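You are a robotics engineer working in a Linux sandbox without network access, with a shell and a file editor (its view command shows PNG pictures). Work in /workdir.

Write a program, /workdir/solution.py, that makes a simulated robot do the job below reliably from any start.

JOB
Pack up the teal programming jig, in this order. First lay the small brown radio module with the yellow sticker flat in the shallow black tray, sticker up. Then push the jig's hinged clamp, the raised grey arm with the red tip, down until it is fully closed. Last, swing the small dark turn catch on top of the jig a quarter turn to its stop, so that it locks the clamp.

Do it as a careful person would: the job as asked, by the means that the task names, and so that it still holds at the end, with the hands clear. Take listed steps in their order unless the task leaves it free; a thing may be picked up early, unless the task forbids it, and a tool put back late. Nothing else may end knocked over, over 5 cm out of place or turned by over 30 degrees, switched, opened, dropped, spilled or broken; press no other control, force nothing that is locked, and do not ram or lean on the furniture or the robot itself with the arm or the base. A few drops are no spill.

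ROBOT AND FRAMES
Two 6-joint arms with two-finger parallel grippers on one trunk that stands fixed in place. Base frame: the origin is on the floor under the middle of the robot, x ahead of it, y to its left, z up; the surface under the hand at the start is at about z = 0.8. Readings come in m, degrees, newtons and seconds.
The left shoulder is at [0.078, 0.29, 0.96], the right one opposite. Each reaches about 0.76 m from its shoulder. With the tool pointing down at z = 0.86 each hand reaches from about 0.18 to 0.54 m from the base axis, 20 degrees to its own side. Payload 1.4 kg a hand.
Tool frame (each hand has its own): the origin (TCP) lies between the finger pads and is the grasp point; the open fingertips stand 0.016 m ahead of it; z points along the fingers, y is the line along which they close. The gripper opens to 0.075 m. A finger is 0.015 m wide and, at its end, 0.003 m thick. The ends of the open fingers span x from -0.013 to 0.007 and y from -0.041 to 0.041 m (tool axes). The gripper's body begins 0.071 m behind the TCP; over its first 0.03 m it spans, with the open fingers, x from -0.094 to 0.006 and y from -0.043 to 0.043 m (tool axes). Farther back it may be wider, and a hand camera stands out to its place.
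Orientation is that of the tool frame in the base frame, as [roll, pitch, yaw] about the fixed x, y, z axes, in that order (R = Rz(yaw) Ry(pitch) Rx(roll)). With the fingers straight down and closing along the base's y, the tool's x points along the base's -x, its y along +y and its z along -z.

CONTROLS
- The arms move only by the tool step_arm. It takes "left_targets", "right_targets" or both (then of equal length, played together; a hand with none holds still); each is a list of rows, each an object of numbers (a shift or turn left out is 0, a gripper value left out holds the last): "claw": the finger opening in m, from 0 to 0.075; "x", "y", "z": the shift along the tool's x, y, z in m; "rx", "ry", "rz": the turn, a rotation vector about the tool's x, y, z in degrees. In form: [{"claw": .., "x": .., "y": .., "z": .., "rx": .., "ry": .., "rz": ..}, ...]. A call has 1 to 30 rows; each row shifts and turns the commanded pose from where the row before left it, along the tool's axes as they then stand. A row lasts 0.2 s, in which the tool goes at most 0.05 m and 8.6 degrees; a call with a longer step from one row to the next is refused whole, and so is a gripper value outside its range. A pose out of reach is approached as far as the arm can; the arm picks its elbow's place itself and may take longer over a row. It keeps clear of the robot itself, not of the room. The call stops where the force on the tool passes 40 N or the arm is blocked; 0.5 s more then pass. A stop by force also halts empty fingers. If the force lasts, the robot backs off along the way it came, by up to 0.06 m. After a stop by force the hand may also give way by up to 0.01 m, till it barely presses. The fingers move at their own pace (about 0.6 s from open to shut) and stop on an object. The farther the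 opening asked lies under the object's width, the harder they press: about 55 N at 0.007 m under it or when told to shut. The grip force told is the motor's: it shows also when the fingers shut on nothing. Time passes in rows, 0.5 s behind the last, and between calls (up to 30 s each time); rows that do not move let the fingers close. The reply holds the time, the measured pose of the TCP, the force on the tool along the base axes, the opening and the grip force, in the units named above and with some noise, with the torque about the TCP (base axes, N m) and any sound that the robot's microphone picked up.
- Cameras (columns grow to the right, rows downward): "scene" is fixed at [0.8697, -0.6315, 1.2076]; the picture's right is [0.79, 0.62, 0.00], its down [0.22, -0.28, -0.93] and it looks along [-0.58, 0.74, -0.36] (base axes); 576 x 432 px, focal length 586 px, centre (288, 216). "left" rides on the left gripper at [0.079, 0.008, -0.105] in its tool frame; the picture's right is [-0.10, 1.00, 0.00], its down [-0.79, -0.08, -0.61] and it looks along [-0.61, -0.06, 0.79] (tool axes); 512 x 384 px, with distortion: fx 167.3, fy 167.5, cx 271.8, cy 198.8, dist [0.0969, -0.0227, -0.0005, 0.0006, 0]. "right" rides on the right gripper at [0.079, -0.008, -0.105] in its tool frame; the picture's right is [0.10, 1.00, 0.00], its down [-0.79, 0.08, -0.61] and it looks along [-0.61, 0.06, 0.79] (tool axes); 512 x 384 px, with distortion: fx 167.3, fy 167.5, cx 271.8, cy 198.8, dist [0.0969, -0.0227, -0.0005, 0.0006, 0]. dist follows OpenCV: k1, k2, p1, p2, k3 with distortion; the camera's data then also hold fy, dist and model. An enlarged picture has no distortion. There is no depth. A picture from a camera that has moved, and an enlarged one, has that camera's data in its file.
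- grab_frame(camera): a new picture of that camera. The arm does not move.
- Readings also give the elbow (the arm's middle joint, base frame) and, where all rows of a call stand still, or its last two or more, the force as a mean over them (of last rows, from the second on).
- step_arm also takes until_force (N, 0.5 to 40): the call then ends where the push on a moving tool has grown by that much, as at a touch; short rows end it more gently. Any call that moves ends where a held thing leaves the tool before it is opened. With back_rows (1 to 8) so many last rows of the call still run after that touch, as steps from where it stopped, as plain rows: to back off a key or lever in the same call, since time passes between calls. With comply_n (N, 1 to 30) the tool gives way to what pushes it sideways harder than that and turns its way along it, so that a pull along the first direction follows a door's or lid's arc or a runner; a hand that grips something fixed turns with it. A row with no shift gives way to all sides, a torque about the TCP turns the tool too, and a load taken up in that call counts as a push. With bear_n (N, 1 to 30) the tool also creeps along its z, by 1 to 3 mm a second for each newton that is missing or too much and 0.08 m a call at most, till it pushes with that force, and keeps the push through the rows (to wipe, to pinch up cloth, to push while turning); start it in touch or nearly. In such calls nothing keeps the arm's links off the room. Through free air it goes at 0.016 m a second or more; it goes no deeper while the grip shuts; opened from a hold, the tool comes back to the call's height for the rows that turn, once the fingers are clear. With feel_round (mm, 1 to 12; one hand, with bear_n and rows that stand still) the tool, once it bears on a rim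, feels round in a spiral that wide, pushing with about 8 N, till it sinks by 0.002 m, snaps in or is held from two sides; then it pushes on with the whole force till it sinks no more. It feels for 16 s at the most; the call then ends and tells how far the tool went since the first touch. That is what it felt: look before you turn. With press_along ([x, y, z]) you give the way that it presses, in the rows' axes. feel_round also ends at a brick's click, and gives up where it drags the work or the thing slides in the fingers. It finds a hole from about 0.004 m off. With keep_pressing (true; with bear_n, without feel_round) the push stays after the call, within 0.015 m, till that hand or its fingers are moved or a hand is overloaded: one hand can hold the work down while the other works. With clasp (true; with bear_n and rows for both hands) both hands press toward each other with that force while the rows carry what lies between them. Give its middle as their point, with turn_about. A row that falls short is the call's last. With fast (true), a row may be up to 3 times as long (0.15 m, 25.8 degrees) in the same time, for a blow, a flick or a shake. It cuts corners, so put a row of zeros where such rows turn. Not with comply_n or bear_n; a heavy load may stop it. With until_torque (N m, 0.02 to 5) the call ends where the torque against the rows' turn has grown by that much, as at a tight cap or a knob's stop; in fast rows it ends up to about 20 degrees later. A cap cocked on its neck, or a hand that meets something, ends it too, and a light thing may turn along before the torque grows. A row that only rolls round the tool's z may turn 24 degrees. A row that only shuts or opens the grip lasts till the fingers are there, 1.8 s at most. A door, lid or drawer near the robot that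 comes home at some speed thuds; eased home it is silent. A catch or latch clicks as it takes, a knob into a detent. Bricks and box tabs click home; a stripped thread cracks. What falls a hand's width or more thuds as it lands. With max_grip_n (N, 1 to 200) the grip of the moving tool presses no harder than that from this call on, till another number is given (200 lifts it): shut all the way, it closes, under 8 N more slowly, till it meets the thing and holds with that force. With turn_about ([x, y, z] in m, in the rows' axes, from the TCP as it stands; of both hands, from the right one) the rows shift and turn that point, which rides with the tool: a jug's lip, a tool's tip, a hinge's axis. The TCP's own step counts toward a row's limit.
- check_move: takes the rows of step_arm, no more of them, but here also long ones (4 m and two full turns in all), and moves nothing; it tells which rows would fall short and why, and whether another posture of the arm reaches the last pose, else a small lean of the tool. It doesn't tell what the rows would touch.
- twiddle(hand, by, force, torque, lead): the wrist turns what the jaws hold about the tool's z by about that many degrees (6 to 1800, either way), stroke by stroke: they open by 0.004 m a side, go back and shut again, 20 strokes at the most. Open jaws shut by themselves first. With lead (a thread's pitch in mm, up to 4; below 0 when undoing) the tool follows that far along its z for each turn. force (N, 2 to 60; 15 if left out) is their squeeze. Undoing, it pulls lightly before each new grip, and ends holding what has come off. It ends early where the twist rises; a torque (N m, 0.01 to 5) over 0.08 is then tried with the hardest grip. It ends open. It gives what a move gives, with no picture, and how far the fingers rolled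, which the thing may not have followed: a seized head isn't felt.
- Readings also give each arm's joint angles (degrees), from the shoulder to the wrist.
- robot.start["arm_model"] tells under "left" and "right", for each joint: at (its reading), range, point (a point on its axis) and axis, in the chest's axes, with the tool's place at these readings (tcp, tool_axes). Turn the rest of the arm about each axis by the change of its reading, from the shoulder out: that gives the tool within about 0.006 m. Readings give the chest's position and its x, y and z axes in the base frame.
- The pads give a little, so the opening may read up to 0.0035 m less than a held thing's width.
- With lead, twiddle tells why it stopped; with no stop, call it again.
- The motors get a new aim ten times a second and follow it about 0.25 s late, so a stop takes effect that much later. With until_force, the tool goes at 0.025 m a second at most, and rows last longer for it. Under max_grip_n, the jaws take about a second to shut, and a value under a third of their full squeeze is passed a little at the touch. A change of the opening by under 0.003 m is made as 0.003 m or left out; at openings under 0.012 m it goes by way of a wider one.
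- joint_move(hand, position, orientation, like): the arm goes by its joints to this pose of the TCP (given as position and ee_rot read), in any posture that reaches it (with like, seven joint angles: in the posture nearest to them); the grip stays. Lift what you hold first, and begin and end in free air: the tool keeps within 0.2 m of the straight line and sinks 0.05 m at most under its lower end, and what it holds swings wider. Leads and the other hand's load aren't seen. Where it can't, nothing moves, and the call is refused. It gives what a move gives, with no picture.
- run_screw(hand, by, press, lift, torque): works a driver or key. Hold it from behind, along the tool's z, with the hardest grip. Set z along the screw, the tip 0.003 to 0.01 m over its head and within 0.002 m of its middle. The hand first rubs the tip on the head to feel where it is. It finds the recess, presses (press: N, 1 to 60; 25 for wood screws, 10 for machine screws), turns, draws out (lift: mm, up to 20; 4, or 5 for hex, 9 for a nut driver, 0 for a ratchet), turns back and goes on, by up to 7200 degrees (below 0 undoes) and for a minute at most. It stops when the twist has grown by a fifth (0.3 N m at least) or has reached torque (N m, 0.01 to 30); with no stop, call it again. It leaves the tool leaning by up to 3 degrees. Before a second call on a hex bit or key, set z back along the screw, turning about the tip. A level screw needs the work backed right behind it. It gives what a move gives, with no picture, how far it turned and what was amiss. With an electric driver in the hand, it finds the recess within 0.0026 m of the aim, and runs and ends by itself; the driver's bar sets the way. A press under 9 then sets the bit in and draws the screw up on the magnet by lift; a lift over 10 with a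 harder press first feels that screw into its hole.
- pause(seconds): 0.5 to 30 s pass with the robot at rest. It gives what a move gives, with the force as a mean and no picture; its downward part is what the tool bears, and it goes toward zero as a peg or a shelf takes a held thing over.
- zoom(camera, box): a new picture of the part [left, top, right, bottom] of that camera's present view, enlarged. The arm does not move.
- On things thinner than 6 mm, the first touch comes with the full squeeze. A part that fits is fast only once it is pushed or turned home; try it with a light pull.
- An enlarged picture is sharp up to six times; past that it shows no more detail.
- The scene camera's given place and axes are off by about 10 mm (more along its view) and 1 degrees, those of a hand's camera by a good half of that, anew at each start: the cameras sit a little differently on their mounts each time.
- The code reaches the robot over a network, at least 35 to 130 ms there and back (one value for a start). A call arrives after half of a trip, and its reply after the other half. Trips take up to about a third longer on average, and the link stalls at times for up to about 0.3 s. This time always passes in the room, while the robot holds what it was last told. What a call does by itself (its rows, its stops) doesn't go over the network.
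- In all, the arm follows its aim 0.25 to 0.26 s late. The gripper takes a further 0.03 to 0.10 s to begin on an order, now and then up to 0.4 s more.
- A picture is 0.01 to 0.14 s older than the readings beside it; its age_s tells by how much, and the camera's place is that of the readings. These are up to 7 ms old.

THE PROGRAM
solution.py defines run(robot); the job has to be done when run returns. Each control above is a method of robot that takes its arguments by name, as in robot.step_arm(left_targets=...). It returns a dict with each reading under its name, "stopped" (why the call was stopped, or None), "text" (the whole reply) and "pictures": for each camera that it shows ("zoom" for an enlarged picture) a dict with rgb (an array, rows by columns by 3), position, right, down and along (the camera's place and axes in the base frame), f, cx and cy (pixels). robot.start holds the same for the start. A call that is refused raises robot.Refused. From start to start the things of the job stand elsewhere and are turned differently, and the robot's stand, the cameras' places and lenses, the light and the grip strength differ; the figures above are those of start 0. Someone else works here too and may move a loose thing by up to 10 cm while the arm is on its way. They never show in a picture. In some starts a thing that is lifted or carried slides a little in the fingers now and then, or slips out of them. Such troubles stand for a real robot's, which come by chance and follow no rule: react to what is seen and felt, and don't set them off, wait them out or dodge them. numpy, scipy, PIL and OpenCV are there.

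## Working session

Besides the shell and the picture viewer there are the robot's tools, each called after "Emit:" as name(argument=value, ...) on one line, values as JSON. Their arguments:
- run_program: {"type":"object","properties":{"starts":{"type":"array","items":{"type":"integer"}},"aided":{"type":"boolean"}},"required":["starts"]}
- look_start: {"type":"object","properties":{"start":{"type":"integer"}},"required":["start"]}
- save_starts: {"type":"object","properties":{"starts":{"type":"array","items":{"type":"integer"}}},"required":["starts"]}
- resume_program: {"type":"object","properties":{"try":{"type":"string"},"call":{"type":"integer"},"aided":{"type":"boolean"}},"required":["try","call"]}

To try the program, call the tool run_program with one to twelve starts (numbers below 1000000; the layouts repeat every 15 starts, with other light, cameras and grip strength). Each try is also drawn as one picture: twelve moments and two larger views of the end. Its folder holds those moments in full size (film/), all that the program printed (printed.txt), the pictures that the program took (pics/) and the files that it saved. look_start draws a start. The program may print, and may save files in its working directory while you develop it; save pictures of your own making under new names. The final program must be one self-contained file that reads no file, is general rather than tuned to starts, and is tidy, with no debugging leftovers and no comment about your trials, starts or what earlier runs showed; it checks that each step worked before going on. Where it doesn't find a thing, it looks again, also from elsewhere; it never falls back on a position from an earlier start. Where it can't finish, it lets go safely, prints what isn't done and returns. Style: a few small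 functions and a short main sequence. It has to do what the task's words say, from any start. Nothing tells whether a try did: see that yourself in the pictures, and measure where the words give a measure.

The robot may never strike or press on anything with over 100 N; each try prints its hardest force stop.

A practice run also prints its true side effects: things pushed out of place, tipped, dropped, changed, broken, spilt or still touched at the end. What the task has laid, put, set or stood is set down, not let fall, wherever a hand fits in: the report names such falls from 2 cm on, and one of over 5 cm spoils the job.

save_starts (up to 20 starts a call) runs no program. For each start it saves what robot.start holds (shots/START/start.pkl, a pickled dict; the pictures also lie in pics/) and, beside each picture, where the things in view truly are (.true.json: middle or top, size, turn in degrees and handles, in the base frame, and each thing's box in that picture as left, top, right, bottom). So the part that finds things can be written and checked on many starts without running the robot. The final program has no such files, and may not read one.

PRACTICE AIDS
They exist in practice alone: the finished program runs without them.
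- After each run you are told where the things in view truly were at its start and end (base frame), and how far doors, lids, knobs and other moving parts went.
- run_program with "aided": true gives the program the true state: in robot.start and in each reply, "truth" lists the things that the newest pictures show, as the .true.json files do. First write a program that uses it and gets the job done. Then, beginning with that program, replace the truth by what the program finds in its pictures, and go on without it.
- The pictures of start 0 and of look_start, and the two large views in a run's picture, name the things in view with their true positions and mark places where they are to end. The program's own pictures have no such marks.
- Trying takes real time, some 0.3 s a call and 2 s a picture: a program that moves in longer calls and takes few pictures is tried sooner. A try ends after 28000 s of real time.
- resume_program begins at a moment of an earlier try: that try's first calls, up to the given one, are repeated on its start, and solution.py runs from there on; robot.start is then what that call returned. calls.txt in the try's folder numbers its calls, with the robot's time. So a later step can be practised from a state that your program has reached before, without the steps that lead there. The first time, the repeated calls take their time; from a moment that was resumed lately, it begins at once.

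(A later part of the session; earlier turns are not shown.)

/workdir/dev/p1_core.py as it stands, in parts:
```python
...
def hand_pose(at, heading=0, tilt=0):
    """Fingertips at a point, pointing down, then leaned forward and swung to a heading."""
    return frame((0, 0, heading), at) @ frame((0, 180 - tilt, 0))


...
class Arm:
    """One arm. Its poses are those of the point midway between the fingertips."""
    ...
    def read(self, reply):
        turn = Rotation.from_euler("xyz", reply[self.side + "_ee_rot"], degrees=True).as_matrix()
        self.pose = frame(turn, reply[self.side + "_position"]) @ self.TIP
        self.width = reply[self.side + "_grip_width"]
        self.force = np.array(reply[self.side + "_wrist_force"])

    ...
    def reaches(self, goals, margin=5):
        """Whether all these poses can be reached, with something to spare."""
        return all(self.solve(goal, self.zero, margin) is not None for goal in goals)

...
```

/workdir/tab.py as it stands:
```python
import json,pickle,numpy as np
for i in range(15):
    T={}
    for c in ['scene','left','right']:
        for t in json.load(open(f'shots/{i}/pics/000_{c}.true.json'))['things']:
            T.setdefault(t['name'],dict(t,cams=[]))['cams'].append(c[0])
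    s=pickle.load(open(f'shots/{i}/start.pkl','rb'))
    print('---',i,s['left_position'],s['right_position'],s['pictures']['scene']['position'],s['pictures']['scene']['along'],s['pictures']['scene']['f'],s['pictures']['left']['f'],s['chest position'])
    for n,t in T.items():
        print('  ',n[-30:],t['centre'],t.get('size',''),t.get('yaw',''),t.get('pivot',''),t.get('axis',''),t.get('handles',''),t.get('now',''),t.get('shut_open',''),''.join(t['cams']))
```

```bash
cd /workdir; python3 tab.py | cut -c1-220; ls runs; cat shots/0/pics/000_scene.true.json | head -120
```

```text
--- 0 [0.301, 0.1435, 1.008] [0.2608, -0.0824, 1.0074] [ 0.8697 -0.6315  1.2076] [-0.5753  0.7365 -0.3557] 586.4 167.3 [-0.0, 0.0001, 0.9601]
   module with the yellow sticker [0.43, 0.002, 0.805] [0.066, 0.031, 0.009] -5.0      slr
   black module tray [0.371, -0.191, 0.804] [0.1, 0.15, 0.008] 60.0      slr
   jig clamp [0.646, 0.074, 0.881]   [0.632, 0.074, 0.842] [0.0, 1.0, 0.0] [[0.656, 0.074, 0.897]] 105.0 [0.0, 105.0] slr
   jig turn catch [0.593, 0.102, 0.852]   [0.586, 0.102, 0.848] [0.0, 0.0, 1.0] [[0.586, 0.102, 0.857]] 90.0 [0.0, 90.0] slr
   START key [0.554, -0.008, 0.83]    [0.0, 0.0, -1.0] [[0.554, -0.008, 0.832]] -0.0 [0.0, 0.002] slr
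   module with the orange sticker [0.39, -0.359, 0.805] [0.066, 0.031, 0.009] -90.0      slr
   module programming jig [0.59, 0.04, 0.823] [0.15, 0.11, 0.046] -90.0      slr
   tester contact arm [0.549, -0.306, 0.834]   [0.562, -0.306, 0.822] [0.0, -1.0, 0.0] [[0.546, -0.306, 0.84]] -40.0 [-40.0, 0.0] slr
   coin cell tester [0.54, -0.33, 0.811] [0.096, 0.062, 0.023] -90.0      slr
   o module with the blue sticker [0.39, -0.459, 0.805] [0.066, 0.031, 0.009] -90.0      slr
--- 1 [0.2633, 0.0753, 1.0078] [0.2543, -0.1015, 1.0065] [ 0.8044 -0.7961  1.1924] [-0.452   0.8359 -0.3113] 574.2 167.3 [0.0001, 0.0001, 0.96]
   module with the yellow sticker [0.361, -0.007, 0.805] [0.066, 0.031, 0.009] 51.0      slr
   black module tray [0.363, -0.244, 0.804] [0.1, 0.15, 0.008] 9.0      slr
   jig clamp [0.696, 0.024, 0.881]   [0.682, 0.024, 0.842] [0.0, 1.0, 0.0] [[0.706, 0.024, 0.897]] 105.0 [0.0, 105.0] slr
   jig turn catch [0.643, 0.052, 0.852]   [0.636, 0.052, 0.848] [0.0, 0.0, 1.0] [[0.636, 0.052, 0.857]] 90.0 [0.0, 90.0] slr
   START key [0.604, -0.058, 0.83]    [0.0, 0.0, -1.0] [[0.604, -0.058, 0.832]] -0.0 [0.0, 0.002] slr
   module programming jig [0.64, -0.01, 0.823] [0.15, 0.11, 0.046] -90.0      slr
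--- 2 [0.3021, 0.1395, 1.0074] [0.2539, -0.0986, 1.0068] [0.4973 0.6823 1.1383] [-0.1833 -0.9585 -0.2182] 505.9 167.3 [-0.0001, -0.0001, 0.9601]
   module with the yellow sticker [0.27, 0.006, 0.805] [0.066, 0.031, 0.009] 72.0      slr
   black module tray [0.423, -0.27, 0.804] [0.1, 0.15, 0.008] 6.0      slr
   jig clamp [0.646, 0.024, 0.881]   [0.632, 0.024, 0.842] [0.0, 1.0, 0.0] [[0.656, 0.024, 0.897]] 105.0 [0.0, 105.0] slr
   jig turn catch [0.593, 0.052, 0.852]   [0.586, 0.052, 0.848] [0.0, 0.0, 1.0] [[0.586, 0.052, 0.857]] 90.0 [0.0, 90.0] slr
   START key [0.554, -0.058, 0.83]    [0.0, 0.0, -1.0] [[0.554, -0.058, 0.832]] -0.0 [0.0, 0.002] slr
   module programming jig [0.59, -0.01, 0.823] [0.15, 0.11, 0.046] -90.0      slr
   tester contact arm [0.549, -0.356, 0.834]   [0.562, -0.356, 0.822] [0.0, -1.0, 0.0] [[0.546, -0.356, 0.84]] -40.0 [-40.0, 0.0] slr
--- 3 [0.2925, 0.1612, 1.0074] [0.3049, -0.1422, 1.0107] [ 0.4326 -0.7822  1.2448] [-0.0903  0.911  -0.4024] 574.9 167.3 [0.0, 0.0, 0.96]
   module with the yellow sticker [0.373, -0.061, 0.805] [0.066, 0.031, 0.009] 180.0      slr
   black module tray [0.375, -0.19, 0.804] [0.1, 0.15, 0.008] -12.0      slr
   jig clamp [0.646, 0.074, 0.881]   [0.632, 0.074, 0.842] [0.0, 1.0, 0.0] [[0.656, 0.074, 0.897]] 105.0 [0.0, 105.0] slr
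   jig turn catch [0.593, 0.102, 0.852]   [0.586, 0.102, 0.848] [0.0, 0.0, 1.0] [[0.586, 0.102, 0.857]] 90.0 [0.0, 90.0] slr
   START key [0.554, -0.008, 0.83]    [0.0, 0.0, -1.0] [[0.554, -0.008, 0.832]] -0.0 [0.0, 0.002] slr
   tester contact arm [0.549, -0.306, 0.834]   [0.562, -0.306, 0.822] [0.0, -1.0, 0.0] [[0.546, -0.306, 0.84]] -40.0 [-40.0, 0.0] slr
   coin cell tester [0.54, -0.33, 0.811] [0.096, 0.062, 0.023] -90.0      slr
   module with the orange sticker [0.28, -0.45, 0.805] [0.066, 0.031, 0.009] -90.0      slr
   module programming jig [0.59, 0.04, 0.823] [0.15, 0.11, 0.046] -90.0      slr
   coin cell marked A [0.515, -0.45, 0.802] [0.02, 0.02, 0.003] 30.0      slr
   memory stick [0.647, -0.296, 0.804] [0.017, 0.008, 0.051] -11.0      slr
--- 4 [0.3272, 0.2233, 1.0076] [0.2561, -0.0966, 1.0065] [0.5357 0.7544 1.0859] [-0.1444 -0.9784 -0.1477] 593.5 167.3 [-0.0002, -0.0001, 0.9599]
   module with the yellow sticker [0.426, 0.072, 0.805] [0.066, 0.031, 0.009] 9.0      slr
   black module tray [0.397, -0.091, 0.804] [0.1, 0.15, 0.008] -111.0      slr
   jig clamp [0.646, 0.074, 0.881]   [0.632, 0.074, 0.842] [0.0, 1.0, 0.0] [[0.656, 0.074, 0.897]] 105.0 [0.0, 105.0] slr
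   jig turn catch [0.593, 0.102, 0.852]   [0.586, 0.102, 0.848] [0.0, 0.0, 1.0] [[0.586, 0.102, 0.857]] 90.0 [0.0, 90.0] slr
   module with the orange sticker [0.39, -0.274, 0.805] [0.066, 0.031, 0.009] -90.0      slr
   START key [0.554, -0.008, 0.83]    [0.0, 0.0, -1.0] [[0.554, -0.008, 0.832]] -0.0 [0.0, 0.002] slr
   o module with the blue sticker [0.39, -0.374, 0.805] [0.066, 0.031, 0.009] -90.0      slr
   module programming jig [0.59, 0.04, 0.823] [0.15, 0.11, 0.046] -90.0      slr
   tester contact arm [0.549, -0.306, 0.834]   [0.562, -0.306, 0.822] [0.0, -1.0, 0.0] [[0.546, -0.306, 0.84]] -40.0 [-40.0, 0.0] slr
   coin cell tester [0.54, -0.33, 0.811] [0.096, 0.062, 0.023] -90.0      slr
--- 5 [0.2875, 0.1688, 1.0075] [0.3076, -0.1314, 1.0077] [ 0.8145 -0.732   1.171 ] [-0.4917  0.8211 -0.29  ] 528.0 167.3 [0.0, 0.0001, 0.96]
   module with the yellow sticker [0.407, 0.071, 0.805] [0.066, 0.031, 0.009] 95.0      slr
   black module tray [0.342, -0.214, 0.804] [0.1, 0.15, 0.008] 11.0      slr
   jig clamp [0.696, 0.074, 0.881]   [0.682, 0.074, 0.842] [0.0, 1.0, 0.0] [[0.706, 0.074, 0.897]] 105.0 [0.0, 105.0] slr
   jig turn catch [0.643, 0.102, 0.852]   [0.636, 0.102, 0.848] [0.0, 0.0, 1.0] [[0.636, 0.102, 0.857]] 90.0 [0.0, 90.0] slr
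   START key [0.604, -0.008, 0.83]    [0.0, 0.0, -1.0] [[0.604, -0.008, 0.832]] -0.0 [0.0, 0.002] slr
   module with the orange sticker [0.299, -0.45, 0.805] [0.066, 0.031, 0.009] -90.0      slr
   tester contact arm [0.599, -0.306, 0.834]   [0.612, -0.306, 0.822] [0.0, -1.0, 0.0] [[0.596, -0.306, 0.84]] -40.0 [-40.0, 0.0] slr
   coin cell tester [0.59, -0.33, 0.811] [0.096, 0.062, 0.023] -90.0      slr
   module programming jig [0.64, 0.04, 0.823] [0.15, 0.11, 0.046] -90.0      slr
--- 6 [0.2996, 0.1449, 1.008] [0.263, -0.072, 1.0069] [ 0.861  -0.6576  1.0989] [-0.5175  0.8282 -0.2149] 593.5 167.3 [-0.0001, 0.0, 0.9599]
   module with the yellow sticker [0.488, 0.055, 0.805] [0.066, 0.031, 0.009] 5.0      slr
   black module tray [0.485, -0.167, 0.804] [0.1, 0.15, 0.008] -88.0      slr
   jig clamp [0.696, 0.074, 0.881]   [0.682, 0.074, 0.842] [0.0, 1.0, 0.0] [[0.706, 0.074, 0.897]] 105.0 [0.0, 105.0] slr
   jig turn catch [0.643, 0.102, 0.852]   [0.636, 0.102, 0.848] [0.0, 0.0, 1.0] [[0.636, 0.102, 0.857]] 90.0 [0.0, 90.0] slr
   START key [0.604, -0.008, 0.83]    [0.0, 0.0, -1.0] [[0.604, -0.008, 0.832]] -0.0 [0.0, 0.002] slr
   module programming jig [0.64, 0.04, 0.823] [0.15, 0.11, 0.046] -90.0      slr
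   module with the orange sticker [0.362, -0.45, 0.805] [0.066, 0.031, 0.009] -90.0      slr
--- 7 [0.3083, 0.1271, 1.0076] [0.3007, -0.1509, 1.0104] [ 0.1164 -0.8168  1.1091] [ 0.3233  0.922  -0.2131] 593.5 167.3 [-0.0001, 0.0, 0.9599]
   module with the yellow sticker [0.418, 0.015, 0.805] [0.066, 0.031, 0.009] -128.0      slr
   black module tray [0.399, -0.236, 0.804] [0.1, 0.15, 0.008] 60.0      slr
   jig clamp [0.646, 0.074, 0.881]   [0.632, 0.074, 0.842] [0.0, 1.0, 0.0] [[0.656, 0.074, 0.897]] 105.0 [0.0, 105.0] slr
   jig turn catch [0.593, 0.102, 0.852]   [0.586, 0.102, 0.848] [0.0, 0.0, 1.0] [[0.586, 0.102, 0.857]] 90.0 [0.0, 90.0] slr
   START key [0.554, -0.008, 0.83]    [0.0, 0.0, -1.0] [[0.554, -0.008, 0.832]] -0.0 [0.0, 0.002] slr
   tester contact arm [0.549, -0.306, 0.834]   [0.562, -0.306, 0.822] [0.0, -1.0, 0.0] [[0.546, -0.306, 0.84]] -40.0 [-40.0, 0.0] slr
   module programming jig [0.59, 0.04, 0.823] [0.15, 0.11, 0.046] -90.0      slr
   coin cell tester [0.54, -0.33, 0.811] [0.096, 0.062, 0.023] -90.0      slr
   module with the orange sticker [0.458, -0.45, 0.805] [0.066, 0.031, 0.009] -90.0      slr
   coin cell marked A [0.515, -0.45, 0.802] [0.02, 0.02, 0.003] 30.0      slr
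   memory stick [0.647, -0.296, 0.804] [0.017, 0.008, 0.051] -11.0      slr
   coin cell marked B [0.503, -0.486, 0.802] [0.02, 0.02, 0.003] 30.0      slr
--- 8 [0.2571, 0.0939, 1.0064] [0.2599, -0.0849, 1.0073] [ 0.0178 -0.8494  1.2126] [ 0.4092  0.8543 -0.3205] 593.5 167.3 [-0.0, -0.0, 0.9601]
   module with the yellow sticker [0.452, -0.009, 0.805] [0.066, 0.031, 0.009] -148.0      slr
   black module tray [0.361, -0.304, 0.804] [0.1, 0.15, 0.008] -38.0      slr
   jig clamp [0.696, 0.074, 0.881]   [0.682, 0.074, 0.842] [0.0, 1.0, 0.0] [[0.706, 0.074, 0.897]] 105.0 [0.0, 105.0] slr
   jig turn catch [0.643, 0.102, 0.852]   [0.636, 0.102, 0.848] [0.0, 0.0, 1.0] [[0.636, 0.102, 0.857]] 90.0 [0.0, 90.0] slr
   START key [0.604, -0.008, 0.83]    [0.0, 0.0, -1.0] [[0.604, -0.008, 0.832]] -0.0 [0.0, 0.002] slr
   module with the orange sticker [0.338, -0.45, 0.805] [0.066, 0.031, 0.009] -90.0      slr
   module programming jig [0.64, 0.04, 0.823] [0.15, 0.11, 0.046] -90.0      slr
   tester contact arm [0.599, -0.306, 0.834]   [0.612, -0.306, 0.822] [0.0, -1.0, 0.0] [[0.596, -0.306, 0.84]] -40.0 [-40.0, 0.0] slr
--- 9 [0.2633, 0.0742, 1.0072] [0.3249, -0.2238, 1.0075] [ 0.8956 -0.8264  1.1091] [-0.5339  0.8152 -0.2244] 593.5 167.3 [0.0, 0.0, 0.9601]
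   module with the yellow sticker [0.48, -0.142, 0.805] [0.066, 0.031, 0.009] 20.0      slr
   black module tray [0.422, -0.343, 0.804] [0.1, 0.15, 0.008] -160.0      slr
   jig clamp [0.696, 0.024, 0.881]   [0.682, 0.024, 0.842] [0.0, 1.0, 0.0] [[0.706, 0.024, 0.897]] 105.0 [0.0, 105.0] slr
   jig turn catch [0.643, 0.052, 0.852]   [0.636, 0.052, 0.848] [0.0, 0.0, 1.0] [[0.636, 0.052, 0.857]] 90.0 [0.0, 90.0] slr
   tester contact arm [0.599, -0.356, 0.834]   [0.612, -0.356, 0.822] [0.0, -1.0, 0.0] [[0.596, -0.356, 0.84]] -40.0 [-40.0, 0.0] slr
   coin cell tester [0.59, -0.38, 0.811] [0.096, 0.062, 0.023] -90.0      slr
   START key [0.604, -0.058, 0.83]    [0.0, 0.0, -1.0] [[0.604, -0.058, 0.832]] -0.0 [0.0, 0.002] slr
   module with the orange sticker [0.44, -0.531, 0.805] [0.066, 0.031, 0.009] -90.0      slr
   coin cell marked A [0.565, -0.5, 0.802] [0.02, 0.02, 0.003] 30.0      slr
   module programming jig [0.64, -0.01, 0.823] [0.15, 0.11, 0.046] -90.0      slr
   coin cell marked B [0.553, -0.536, 0.802] [0.02, 0.02, 0.003] 30.0      slr
   memory stick [0.697, -0.346, 0.804] [0.017, 0.008, 0.051] -11.0      slr
--- 10 [0.2599, 0.0854, 1.0065] [0.2874, -0.168, 1.0067] [0.3482 0.6263 1.2816] [ 0.1221 -0.9072 -0.4026] 551.0 167.3 [0.0001, -0.0001, 0.9603]
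   module with the yellow sticker [0.429, -0.068, 0.805] [0.066, 0.031, 0.009] -129.0      slr
   black module tray [0.358, -0.225, 0.804] [0.1, 0.15, 0.008] -152.0      slr
   jig clamp [0.696, 0.024, 0.881]   [0.682, 0.024, 0.842] [0.0, 1.0, 0.0] [[0.706, 0.024, 0.897]] 105.0 [0.0, 105.0] slr
   jig turn catch [0.643, 0.052, 0.852]   [0.636, 0.052, 0.848] [0.0, 0.0, 1.0] [[0.636, 0.052, 0.857]] 90.0 [0.0, 90.0] slr
   START key [0.604, -0.058, 0.83]    [0.0, 0.0, -1.0] [[0.604, -0.058, 0.832]] -0.0 [0.0, 0.002] slr
   module with the orange sticker [0.282, -0.5, 0.805] [0.066, 0.031, 0.009] -90.0      slr
   tester contact arm [0.599, -0.356, 0.834]   [0.612, -0.356, 0.822] [0.0, -1.0, 0.0] [[0.596, -0.356, 0.84]] -40.0 [-40.0, 0.0] slr
   coin cell tester [0.59, -0.38, 0.811] [0.096, 0.062, 0.023] -90.0      slr
   module programming jig [0.64, -0.01, 0.823] [0.15, 0.11, 0.046] -90.0      slr
--- 11 [0.3007, 0.1438, 1.0075] [0.2566, -0.0918, 1.0076] [ 0.844  -0.6043  1.1799] [-0.5103  0.8109 -0.2865] 593.5 167.3 [-0.0002, -0.0, 0.96]
   module with the yellow sticker [0.497, 0.095, 0.805] [0.066, 0.031, 0.009] 166.0      slr
   black module tray [0.349, -0.023, 0.804] [0.1, 0.15, 0.008] -50.0      slr
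   jig clamp [0.696, 0.074, 0.881]   [0.682, 0.074, 0.842] [0.0, 1.0, 0.0] [[0.706, 0.074, 0.897]] 105.0 [0.0, 105.0] slr
   jig turn catch [0.643, 0.102, 0.852]   [0.636, 0.102, 0.848] [0.0, 0.0, 1.0] [[0.636, 0.102, 0.857]] 90.0 [0.0, 90.0] slr
   module with the orange sticker [0.44, -0.256, 0.805] [0.066, 0.031, 0.009] -90.0      slr
   o module with the blue sticker [0.44, -0.356, 0.805] [0.066, 0.031, 0.009] -90.0      slr
   START key [0.604, -0.008, 0.83]    [0.0, 0.0, -1.0] [[0.604, -0.008, 0.832]] -0.0 [0.0, 0.002] slr
   module programming jig [0.64, 0.04, 0.823] [0.15, 0.11, 0.046] -90.0      slr
   tester contact arm [0.599, -0.306, 0.834]   [0.612, -0.306, 0.822] [0.0, -1.0, 0.0] [[0.596, -0.306, 0.84]] -40.0 [-40.0, 0.0] slr
--- 12 [0.3036, 0.1347, 1.0077] [0.2672, -0.0584, 1.0076] [ 0.6525 -0.7088  1.2677] [-0.3595  0.8432 -0.3997] 534.6 167.3 [-0.0, 0.0, 0.9601]
   module with the yellow sticker [0.359, 0.11, 0.805] [0.066, 0.031, 0.009] 81.0      slr
   black module tray [0.277, -0.109, 0.804] [0.1, 0.15, 0.008] -166.0      slr
   jig clamp [0.646, 0.074, 0.881]   [0.632, 0.074, 0.842] [0.0, 1.0, 0.0] [[0.656, 0.074, 0.897]] 105.0 [0.0, 105.0] slr
   jig turn catch [0.593, 0.102, 0.852]   [0.586, 0.102, 0.848] [0.0, 0.0, 1.0] [[0.586, 0.102, 0.857]] 90.0 [0.0, 90.0] slr
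   START key [0.554, -0.008, 0.83]    [0.0, 0.0, -1.0] [[0.554, -0.008, 0.832]] -0.0 [0.0, 0.002] slr
   module programming jig [0.59, 0.04, 0.823] [0.15, 0.11, 0.046] -90.0      slr
   tester contact arm [0.549, -0.306, 0.834]   [0.562, -0.306, 0.822] [0.0, -1.0, 0.0] [[0.546, -0.306, 0.84]] -40.0 [-40.0, 0.0] slr
   coin cell tester [0.54, -0.33, 0.811] [0.096, 0.062, 0.023] -90.0      slr
   module with the orange sticker [0.293, -0.45, 0.805] [0.066, 0.031, 0.009] -90.0      slr
--- 13 [0.293, 0.1565, 1.0074] [0.3028, -0.1396, 1.0079] [ 0.709  -0.8117  1.1667] [-0.4009  0.8599 -0.316 ] 567.2 167.3 [0.0001, -0.0, 0.96]
   module with the yellow sticker [0.377, 0.055, 0.805] [0.066, 0.031, 0.009] 30.0      slr
   black module tray [0.393, -0.291, 0.804] [0.1, 0.15, 0.008] 111.0      slr
   jig clamp [0.646, 0.074, 0.881]   [0.632, 0.074, 0.842] [0.0, 1.0, 0.0] [[0.656, 0.074, 0.897]] 105.0 [0.0, 105.0] slr
   jig turn catch [0.593, 0.102, 0.852]   [0.586, 0.102, 0.848] [0.0, 0.0, 1.0] [[0.586, 0.102, 0.857]] 90.0 [0.0, 90.0] slr
   START key [0.554, -0.008, 0.83]    [0.0, 0.0, -1.0] [[0.554, -0.008, 0.832]] -0.0 [0.0, 0.002] slr
   tester contact arm [0.549, -0.306, 0.834]   [0.562, -0.306, 0.822] [0.0, -1.0, 0.0] [[0.546, -0.306, 0.84]] -40.0 [-40.0, 0.0] slr
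   coin cell tester [0.54, -0.33, 0.811] [0.096, 0.062, 0.023] -90.0      slr
   module programming jig [0.59, 0.04, 0.823] [0.15, 0.11, 0.046] -90.0      slr
   module with the orange sticker [0.421, -0.45, 0.805] [0.066, 0.031, 0.009] -90.0      slr
   coin cell marked A [0.515, -0.45, 0.802] [0.02, 0.02, 0.003] 30.0      slr
   memory stick [0.647, -0.296, 0.804] [0.017, 0.008, 0.051] -11.0      slr
   coin cell marked B [0.503, -0.486, 0.802] [0.02, 0.02, 0.003] 30.0      slr
--- 14 [0.2463, 0.1155, 1.0329] [0.2651, -0.0682, 1.0074] [0.2586 0.7195 1.1657] [ 0.1351 -0.9511 -0.2779] 523.0 167.3 [-0.0001, 0.0001, 0.9601]
   module with the yellow sticker [0.317, 0.082, 0.805] [0.066, 0.031, 0.009] -51.0      slr
   black module tray [0.44, -0.135, 0.804] [0.1, 0.15, 0.008] -117.0      slr
   jig clamp [0.646, 0.074, 0.881]   [0.632, 0.074, 0.842] [0.0, 1.0, 0.0] [[0.656, 0.074, 0.897]] 105.0 [0.0, 105.0] slr
   jig turn catch [0.593, 0.102, 0.852]   [0.586, 0.102, 0.848] [0.0, 0.0, 1.0] [[0.586, 0.102, 0.857]] 90.0 [0.0, 90.0] slr
   START key [0.554, -0.008, 0.83]    [0.0, 0.0, -1.0] [[0.554, -0.008, 0.832]] -0.0 [0.0, 0.002] slr
   module programming jig [0.59, 0.04, 0.823] [0.15, 0.11, 0.046] -90.0      slr
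   tester contact arm [0.549, -0.306, 0.834]   [0.562, -0.306, 0.822] [0.0, -1.0, 0.0] [[0.546, -0.306, 0.84]] -40.0 [-40.0, 0.0] slr
   coin cell tester [0.54, -0.33, 0.811] [0.096, 0.062, 0.023] -90.0      slr
   module with the orange sticker [0.282, -0.45, 0.805] [0.066, 0.031, 0.009] -90.0      slr
002_start0
003_start0
003_start2
004_start1
005_start1
006_start1
007_start1
008_start1
{"time_s": 0.0, "things": [{"name": "spare radio module with the yellow sticker", "centre": [0.43, 0.002, 0.805], "size": [0.066, 0.031, 0.009], "yaw": -5.0, "tilt": 0, "foot_top_z": [0.8, 0.809], "box": [306, 276, 353, 298]}, {"name": "black module tray", "centre": [0.371, -0.191, 0.804], "size": [0.1, 0.15, 0.008], "yaw": 60.0, "tilt": 0, "foot_top_z": [0.8, 0.808], "box": [159, 292, 262, 368]}, {"name": "jig clamp", "centre": [0.646, 0.074, 0.881], "handles": [[0.656, 0.074, 0.897]], "moves": "turns", "axis": [0.0, 1.0, 0.0], "pivot": [0.632, 0.074, 0.842], "now": 105.0, "shut_open": [0.0, 105.0], "box": [477, 246, 514, 292]}, {"name": "jig turn catch", "centre": [0.593, 0.102, 0.852], "handles": [[0.586, 0.102, 0.857]], "moves": "turns", "axis": [0.0, 0.0, 1.0], "pivot": [0.586, 0.102, 0.848], "now": 90.0, "shut_open": [0.0, 90.0], "box": [452, 255, 481, 274]}, {"name": "START key", "centre": [0.554, -0.008, 0.83], "handles": [[0.554, -0.008, 0.832]], "moves": "slides", "axis": [0.0, 0.0, -1.0], "now": -0.0, "shut_open": [0.0, 0.002], "box": [392, 294, 410, 306]}, {"name": "spare radio module with the orange sticker", "centre": [0.39, -0.359, 0.805], "size": [0.066, 0.031, 0.009], "yaw": -90.0, "tilt": 0, "foot_top_z": [0.8, 0.809], "box": [72, 375, 140, 417]}, {"name": "module programming jig", "centre": [0.59, 0.04, 0.823], "size": [0.15, 0.11, 0.046], "yaw": -90.0, "tilt": 0, "foot_top_z":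 [0.8, 0.846], "box": [378, 267, 501, 349]}, {"name": "tester contact arm", "centre": [0.549, -0.306, 0.834], "handles": [[0.546, -0.306, 0.84]], "moves": "turns", "axis": [0.0, -1.0, 0.0], "pivot": [0.562, -0.306, 0.822], "now": -40.0, "shut_open": [-40.0, 0.0], "box": [237, 395, 261, 427]}, {"name": "coin cell tester", "centre": [0.54, -0.33, 0.811], "size": [0.096, 0.062, 0.023], "yaw": -90.0, "tilt": 0, "foot_top_z": [0.8, 0.823], "box": [187, 397, 279, 432]}, {"name": "spare radio module with the blue sticker", "centre": [0.39, -0.459, 0.805], "size": [0.066, 0.031, 0.009], "yaw": -90.0, "tilt": 0, "foot_top_z": [0.8, 0.809], "box": [22, 421, 54, 432]}]}
```

View /workdir/start0/pics/000_scene.png

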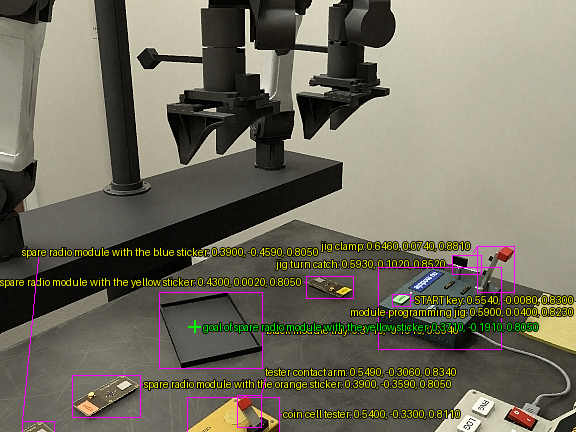

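```bash
cd /workdir/dev; cat sheet.py; cat base.py | head -40; python3 - <<'E'
import pickle,cv2,numpy as np
ims=[]
for i in [0,3,6,9,12,14]:
    s=pickle.load(open(f'../shots/{i}/start.pkl','rb'))
    for c in ['left','right']:
        im=s['pictures'][c]['rgb'].copy(); cv2.putText(im,f'{i}{c}',(3,14),0,.5,(255,255,0)); ims.append(im)
cv2.imwrite('/tmp/a.png',np.vstack([np.hstack(ims[k:k+4]) for k in range(0,12,4)])[...,::-1])
print({k:v for k,v in s['pictures']['left'].items() if k!='rgb'})
print(s.keys())
E
```

```text
import sys
from PIL import Image, ImageDraw
def sheet(files,out,cols=3,scale=1.0):
    ims=[Image.open(f).convert('RGB') for f in files]
    w=int(max(i.width for i in ims)*scale);h=int(max(i.height for i in ims)*scale)
    W=Image.new('RGB',(w*min(cols,len(ims)),h*((len(ims)+cols-1)//cols)))
    for j,(i,f) in enumerate(zip(ims,files)):
        i=i.resize((int(i.width*scale),int(i.height*scale)),Image.LANCZOS)
        ImageDraw.Draw(i).text((3,3),'/'.join(f.split('/')[-3:]).replace('pics/',''),fill=(255,255,0))
        W.paste(i,(w*(j%cols),h*(j//cols)))
    W.save(out)
if __name__=='__main__':
    sheet(sys.argv[4:],sys.argv[1],int(sys.argv[2]),float(sys.argv[3]))
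import numpy as np, pickle, cv2
from scipy.spatial.transform import Rotation as Rot
np.set_printoptions(precision=4,suppress=True,linewidth=170)
def pose(head,tilt,roll=0):
    D=np.diag([-1.,1,-1])
    return Rot.from_euler('z',head,degrees=True).as_matrix()@Rot.from_euler('y',-tilt,degrees=True).as_matrix()@D@Rot.from_euler('z',roll,degrees=True).as_matrix()
LOG=[]
def keep(tag,r):
    LOG.append((tag,r)); return r
def cur(r,h):
    return np.array(r[h+'_position']),Rot.from_euler('xyz',r[h+'_ee_rot'],degrees=True).as_matrix()
def go(robot,h,cmd,p,R,claw=None,step=0.03,hold=0,quiet=False,**k):
    p=np.array(p,float)
    p0,R0=cmd[h]
    rv=Rot.from_matrix(R0.T@R).as_rotvec()
    n=int(max(np.linalg.norm(p-p0)/step,np.degrees(np.linalg.norm(rv))/6,0))+1
    rows=[];Rc=R0
    for i in range(n):
        d=Rc.T@(p-p0)/n; w=np.degrees(rv/n)
        row=dict(x=d[0],y=d[1],z=d[2],rx=w[0],ry=w[1],rz=w[2])
        if claw is not None: row['claw']=claw
        rows.append({a:float(b) for a,b in row.items()}); Rc=Rc@Rot.from_rotvec(rv/n).as_matrix()
    rows+=[{'x':0.0}]*hold
    r=robot.step_arm(**{h+'_targets':rows},**k)
    cmd[h]=(p,R)
    pp,RR=cur(r,h)
    if not quiet: print(h,'want',p,'err mm',((pp-p)*1000).round(1),'rot',np.degrees(Rot.from_matrix(RR@R.T).as_rotvec()).round(1),'F',r[h+'_wrist_force'],'w',r[h+'_grip_width'],r['stopped'],[l for l in r['text'].split('\n') if 'reach' in l or 'sound' in l or 'heard' in l])
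    return r
def box(pic,P,half):
    d=np.array(P)-pic['position']; z=d@pic['along']
    u=pic['cx']+pic['f']*(d@pic['right'])/z; v=pic['cy']+pic['f']*(d@pic['down'])/z
    H,W=pic['rgb'].shape[:2]; a=W/2/half; b=H/2/half
    u=min(max(u,a),W-a); v=min(max(v,b),H-b)
    return [int(u-a),int(v-b),int(u+a),int(v+b)]
def truth(r):
    return {t['name']:t for t in r['truth']}
{'position': array([0.1669, 0.1245, 1.1382]), 'right': array([ 0.1029,  0.9946, -0.0093]), 'down': array([ 0.7867, -0.0757,  0.6127]), 'along': array([ 0.6088, -0.0703, -0.7902]), 'f': 167.3, 'cx': 271.8, 'cy': 198.8, 'fy': 167.5, 'dist': array([ 0.0969, -0.0227, -0.0005,  0.0006,  0.    ]), 'model': 'radial', 'age_s': 0.025}
dict_keys(['stopped', 'text', 't', 'left_position', 'left_ee_rot', 'left_wrist_force', 'left_moment', 'left_grip_width', 'left_grasp_force', 'left_joint angles', 'left_elbow', 'right_position', 'right_ee_rot', 'right_wrist_force', 'right_moment', 'right_grip_width', 'right_grasp_force', 'right_joint angles', 'right_elbow', 'chest position', 'chest axes', 'pictures', 'arm_model'])
```

View /tmp/a.png

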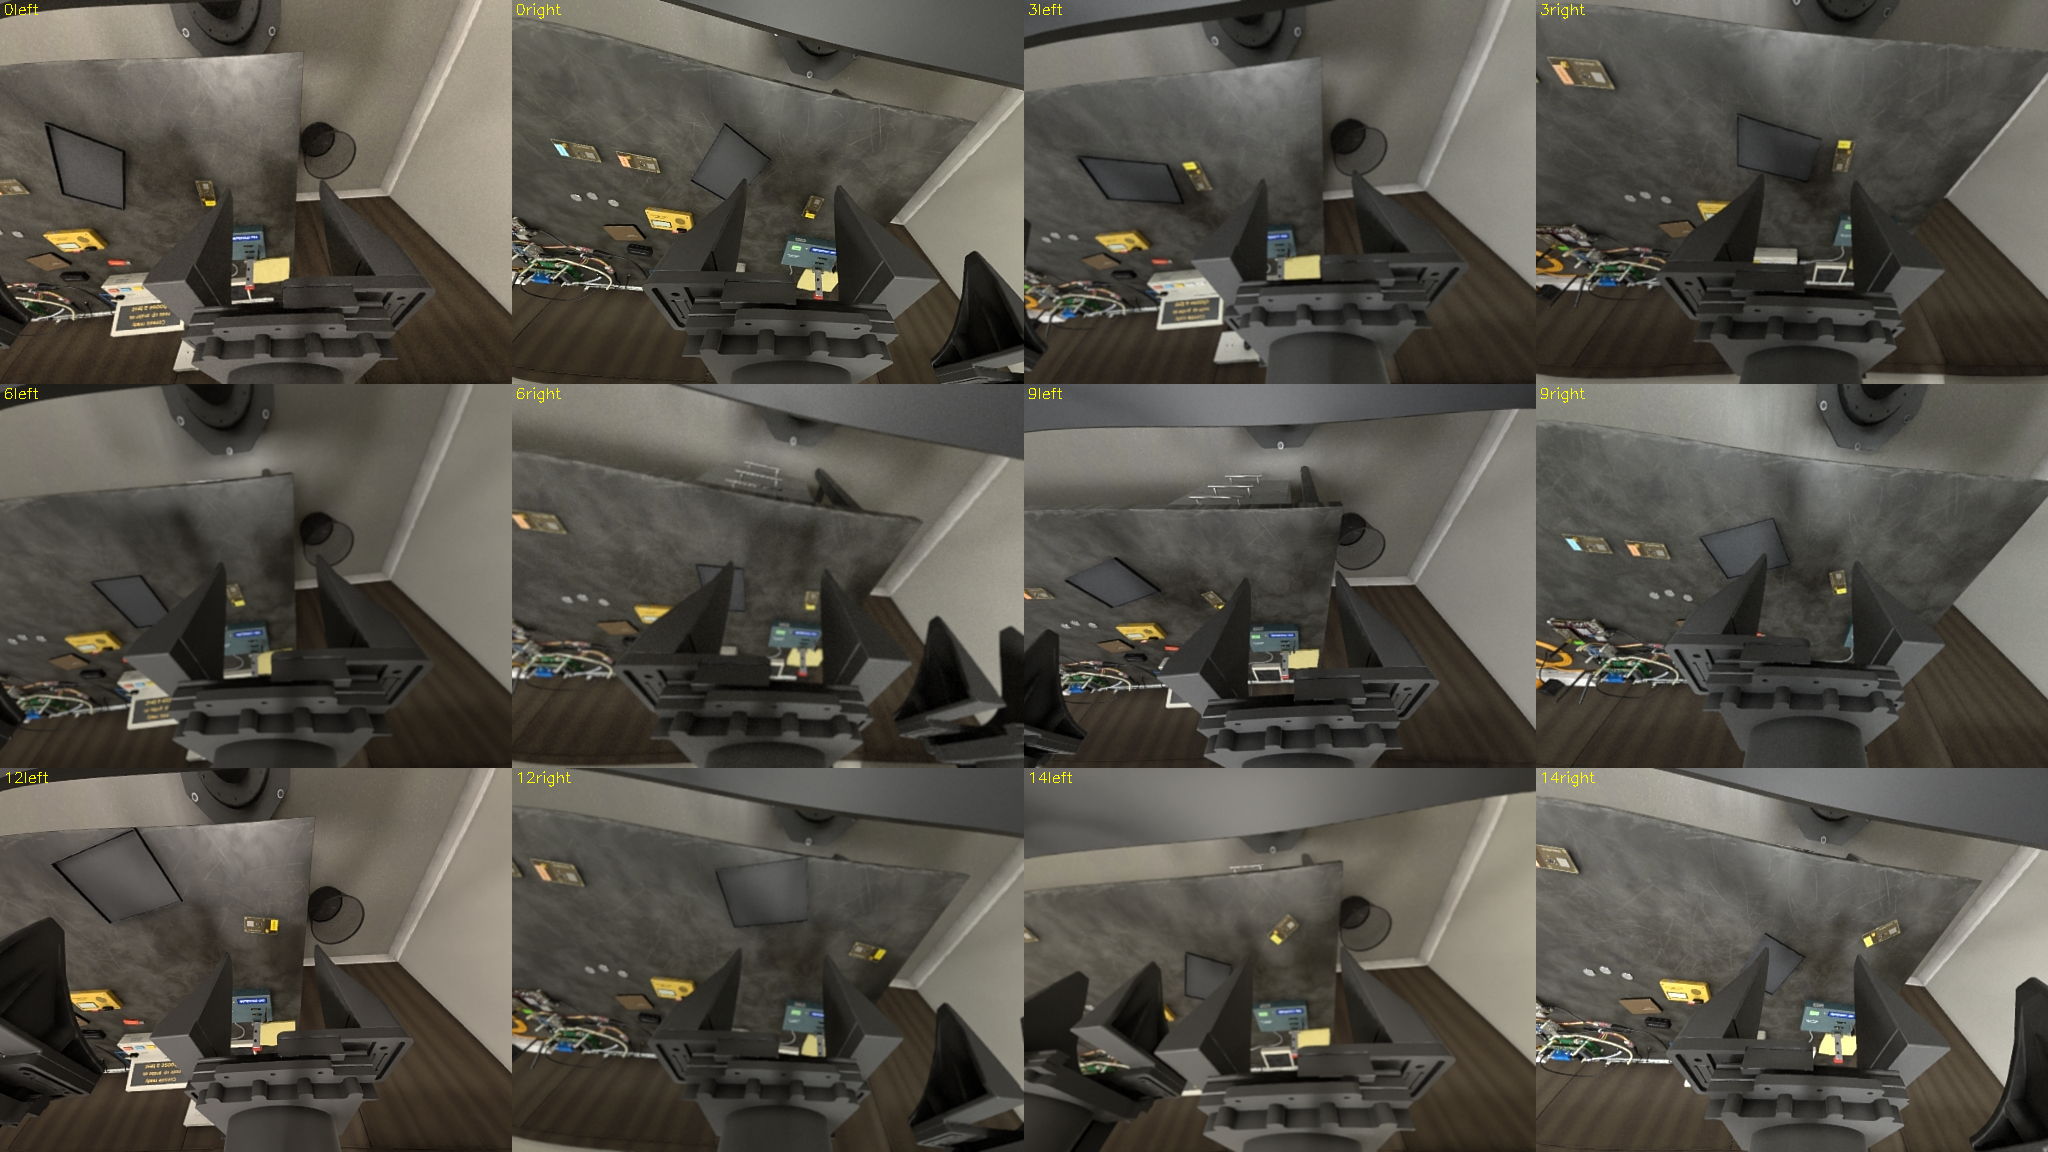

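```bash
cd /workdir/runs; ls 002_start0 002_start0/pics 003_start0/pics 003_start2/pics | grep -v json | head -80; cat ../dev/e1.py; cat ../dev/e2.py
```

```text
002_start0:
calls.txt
film
film.png
log.pkl
pics
printed.txt
solution.py

002_start0/pics:
000_left.png
000_right.png
000_scene.png
001_zoom.png
002_zoom.png
003_zoom.png
006_left.png
007_zoom.png
010_left.png
011_zoom.png
013_left.png
014_zoom.png
016_left.png
017_zoom.png

003_start0/pics:
000_left.png
000_right.png
000_scene.png
001_zoom.png
002_zoom.png
003_zoom.png
005_left.png
006_zoom.png
008_left.png
009_zoom.png
012_left.png
013_zoom.png
015_left.png
016_zoom.png
018_left.png
019_zoom.png
022_left.png
023_zoom.png
025_left.png
026_zoom.png
068_zoom.png
071_zoom.png
073_zoom.png
075_zoom.png

003_start2/pics:
000_left.png
000_right.png
000_scene.png
001_zoom.png
002_zoom.png
003_zoom.png
005_left.png
006_zoom.png
008_left.png
009_zoom.png
012_left.png
013_zoom.png
015_left.png
016_zoom.png
018_left.png
019_zoom.png
022_left.png
023_zoom.png
025_left.png
026_zoom.png
068_zoom.png
070_zoom.png
072_zoom.png
075_zoom.png
def run(robot):
    s=robot.start; keep('start',s)
    T=truth(s); J=np.array(T['module programming jig']['centre'])
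    sc=s['pictures']['scene']
    keep('scene_jig',robot.zoom(camera='scene',box=box(sc,J+[0,0,0.02],3.2)))
    keep('scene_catch',robot.zoom(camera='scene',box=box(sc,J+[0.025,0.04,0.045],6)))
    keep('scene_mod',robot.zoom(camera='scene',box=box(sc,T['spare radio module with the yellow sticker']['centre'],6)))
    cmd={h:cur(s,h) for h in ['left','right']}
    C=J+[-0.004,0.062,0.034]
    for d,hd,tl in [([-0.12,0.0,0.09],-10,20),([-0.10,-0.05,0.05],0,25),([-0.07,0.01,0.05],-22,35),([-0.04,0.01,0.03],-22,45),([-0.06,0.06,0.04],-45,45),([-0.06,-0.04,0.04],10,50),([-0.02,-0.02,0.07],-10,60)]:
        keep('m',go(robot,'left',cmd,C+d,pose(hd,tl),hold=1))
        r=keep('full',robot.grab_frame(camera='left'))
        keep('jig',robot.zoom(camera='left',box=box(r['pictures']['left'],J+[0.0,0.02,0.02],2)))
    p=C+[-0.06,0.0,0.06]; R=pose(-22,45)
    go(robot,'left',cmd,p,R)
    for k in range(2): go(robot,'left',cmd,p,R)
    for ax in range(3):
        for sgn in (1,-1):
            for k in range(5):
                p=p+np.eye(3)[ax]*0.002*sgn
                go(robot,'left',cmd,p,R)
    p=np.array([0.42,0.25,1.0]); R=pose(40,70)
    go(robot,'left',cmd,p,R)
    for w in (0.075,0.05,0.025,0.0):
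        keep('m',go(robot,'left',cmd,p,R,claw=w,hold=4))
        keep('finger',robot.zoom(camera='left',box=[176,150,346,278]))
    pickle.dump(LOG,open('log.pkl','wb'))
def run(robot):
    s=robot.start; keep('start',s)
    sc=s['pictures']['scene']
    cmd={h:cur(s,h) for h in ['left','right']}
    rng=np.random.default_rng(0)
    def mv(h,p,R,**k):
        r=go(robot,h,cmd,p,R,quiet=True,**k); r['cmd']=(h,np.array(p),R); return keep('m',r)
    p=np.array([0.42,-0.25,0.98]); R=pose(45,60)
    for w in (0.075,0.04,0.0):
        r=mv('right',p,R,claw=w,hold=4)
        keep('rfinger',robot.zoom(camera='right',box=[200,160,346,270]))
    p=np.array([0.42,-0.25,0.98]); R=pose(37,10)
    r=mv('right',p,R,hold=2)
    keep('side',robot.zoom(camera='scene',box=box(sc,cur(r,'right')[0]+[0,0,0.01],4)))
    r=mv('right',p,pose(-53,10),hold=2)
    keep('front',robot.zoom(camera='scene',box=box(sc,cur(r,'right')[0]+[0,0,0.01],4)))
    for h,p0,R in (('right',[0.42,-0.15,0.86],pose(30,0)),('left',[0.60,0.16,0.93],pose(-20,50))):
        p=np.array(p0); mv(h,p,R)
        for k in range(40):
            d=rng.normal(size=3); p=p+d/np.linalg.norm(d)*rng.choice([.002,.004,.008])+(np.array(p0)-p)*.15
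            mv(h,p,R,hold=int(k>=20)*2)
    p=np.array([0.42,0.25,1.0]); R=pose(50,65)
    for w in (0.075,0.04,0.0):
        mv('left',p,R,claw=w,hold=4)
        keep('lfinger',robot.zoom(camera='left',box=[200,160,346,270]))
    pickle.dump(LOG,open('log.pkl','wb'))
```

```bash
cd /workdir/dev; cat > off.py <<'E'
import pickle,json,numpy as np
np.set_printoptions(precision=2, suppress=True, linewidth=170)
class Fake:
    def __init__(s,i): s.start=pickle.load(open(f'/workdir/shots/{i}/start.pkl','rb'))
def truth(i):
    T={}
    for c in ['scene','left','right']:
        for t in json.load(open(f'/workdir/shots/{i}/pics/000_{c}.true.json'))['things']: T.setdefault(t['name'],t)
    return T['spare radio module with the yellow sticker'],T['black module tray'],T['module programming jig']
E
cat > t3.py <<'E'
exec(open('p1_core.py').read()); from off import *
for i in range(15):
    r=Fake(i); m,t,j=truth(i)
    print(i,m['centre'],m['yaw'],t['centre'],t['yaw'])
    for side in ('left','right'):
        a=Arm(r,side)
        for flip in (0,180):
            h=(m['yaw']+flip+180)%360-180
            ok=[tl for tl in range(-30,50,5) if a.reaches([hand_pose((*m['centre'][:2],z),h,tl) for z in (0.8,0.86)],4)]
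            if not ok: continue
            hb=np.degrees(np.arctan2(t['centre'][1]-0.3*a.sign,t['centre'][0]-0.06))
            ok2=[tl for tl in ok if any(a.reaches([hand_pose((*t['centre'][:2],z),hb+d,tl) for z in (0.8,0.86)],4) for d in (0,-45,45,-90,90))]
            print('    ',side,h,ok[0],ok[-1],'both',ok2)
print(a.range)
E
time python3 t3.py
```

```text
0 [0.43, 0.002, 0.805] -5.0 [0.371, -0.191, 0.804] 60.0
     left -5.0 5 45 both [30, 35, 40, 45]
     right -5.0 5 45 both [5, 10, 15, 20, 25, 30, 35, 40, 45]
1 [0.361, -0.007, 0.805] 51.0 [0.363, -0.244, 0.804] 9.0
     left 51.0 -30 40 both [35, 40]
     left -129.0 -30 45 both [35, 40, 45]
     right 51.0 -5 45 both [-5, 0, 5, 10, 15, 20, 25, 30, 35, 40, 45]
2 [0.27, 0.006, 0.805] 72.0 [0.423, -0.27, 0.804] 6.0
     left 72.0 -30 -15 both []
     left -108.0 -25 45 both []
     right 72.0 -10 45 both [-10, -5, 0, 5, 10, 15, 20, 25, 30, 35, 40, 45]
3 [0.373, -0.061, 0.805] 180.0 [0.375, -0.19, 0.804] -12.0
     left 0.0 5 45 both [30, 35, 40, 45]
     right 0.0 -10 45 both [-10, -5, 0, 5, 10, 15, 20, 25, 30, 35, 40, 45]
4 [0.426, 0.072, 0.805] 9.0 [0.397, -0.091, 0.804] -111.0
     left 9.0 -5 45 both [15, 20, 25, 30, 35, 40, 45]
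     right 9.0 15 45 both [15, 20, 25, 30, 35, 40, 45]
5 [0.407, 0.071, 0.805] 95.0 [0.342, -0.214, 0.804] 11.0
     left -85.0 -10 45 both [30, 35, 40, 45]
     right 95.0 10 45 both [10, 15, 20, 25, 30, 35, 40, 45]
6 [0.488, 0.055, 0.805] 5.0 [0.485, -0.167, 0.804] -88.0
     left 5.0 10 45 both [40, 45]
     right 5.0 25 45 both [25, 30, 35, 40, 45]
7 [0.418, 0.015, 0.805] -128.0 [0.399, -0.236, 0.804] 60.0
     left -128.0 -30 45 both [40, 45]
     left 52.0 -30 45 both [40, 45]
     right 52.0 5 45 both [5, 10, 15, 20, 25, 30, 35, 40, 45]
8 [0.452, -0.009, 0.805] -148.0 [0.361, -0.304, 0.804] -38.0
     left -148.0 -30 5 both []
     left 32.0 10 45 both []
     right 32.0 10 45 both [10, 15, 20, 25, 30, 35, 40, 45]
9 [0.48, -0.142, 0.805] 20.0 [0.422, -0.343, 0.804] -160.0
     right 20.0 0 45 both [0, 5, 10, 15, 20, 25, 30, 35, 40, 45]
10 [0.429, -0.068, 0.805] -129.0 [0.358, -0.225, 0.804] -152.0
     right 51.0 0 45 both [0, 5, 10, 15, 20, 25, 30, 35, 40, 45]
11 [0.497, 0.095, 0.805] 166.0 [0.349, -0.023, 0.804] -50.0
     left -14.0 5 45 both [5, 10, 15, 20, 25, 30, 35, 40, 45]
     right -14.0 45 45 both [45]
12 [0.359, 0.11, 0.805] 81.0 [0.277, -0.109, 0.804] -166.0
     left 81.0 -30 10 both [-30, -25, -20, -15, -10, -5, 0, 5, 10]
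     left -99.0 -30 45 both [-30, -25, -20, -15, -10, -5, 0, 5, 10, 15, 20, 25, 30, 35, 40, 45]
     right 81.0 10 45 both [10, 15, 20, 25, 30, 35, 40, 45]
13 [0.377, 0.055, 0.805] 30.0 [0.393, -0.291, 0.804] 111.0
     left 30.0 -25 45 both []
     left -150.0 -30 15 both []
     right 30.0 5 45 both [5, 10, 15, 20, 25, 30, 35, 40, 45]
14 [0.317, 0.082, 0.805] -51.0 [0.44, -0.135, 0.804] -117.0
     left -51.0 -15 45 both [25, 30, 35, 40, 45]
     right -51.0 -30 20 both [-30, -25, -20, -15, -10, -5, 0, 5, 10, 15, 20]
     right 129.0 -10 45 both [-10, -5, 0, 5, 10, 15, 20, 25, 30, 35, 40, 45]
[[-148.  173.]
 [ -88.  118.]
 [  20.  175.]
 [ -88.   88.]
 [   2.  178.]
 [-118.  118.]]
real	0m13.403s
user	0m13.375s
sys	0m0.110s
```

```bash
cd /workdir/runs; python3 ../dev/sheet.py /tmp/a.png 3 1.0 002_start0/pics/003_zoom.png 003_start0/pics/003_zoom.png 003_start2/pics/003_zoom.png
```

```text
(no output)
```

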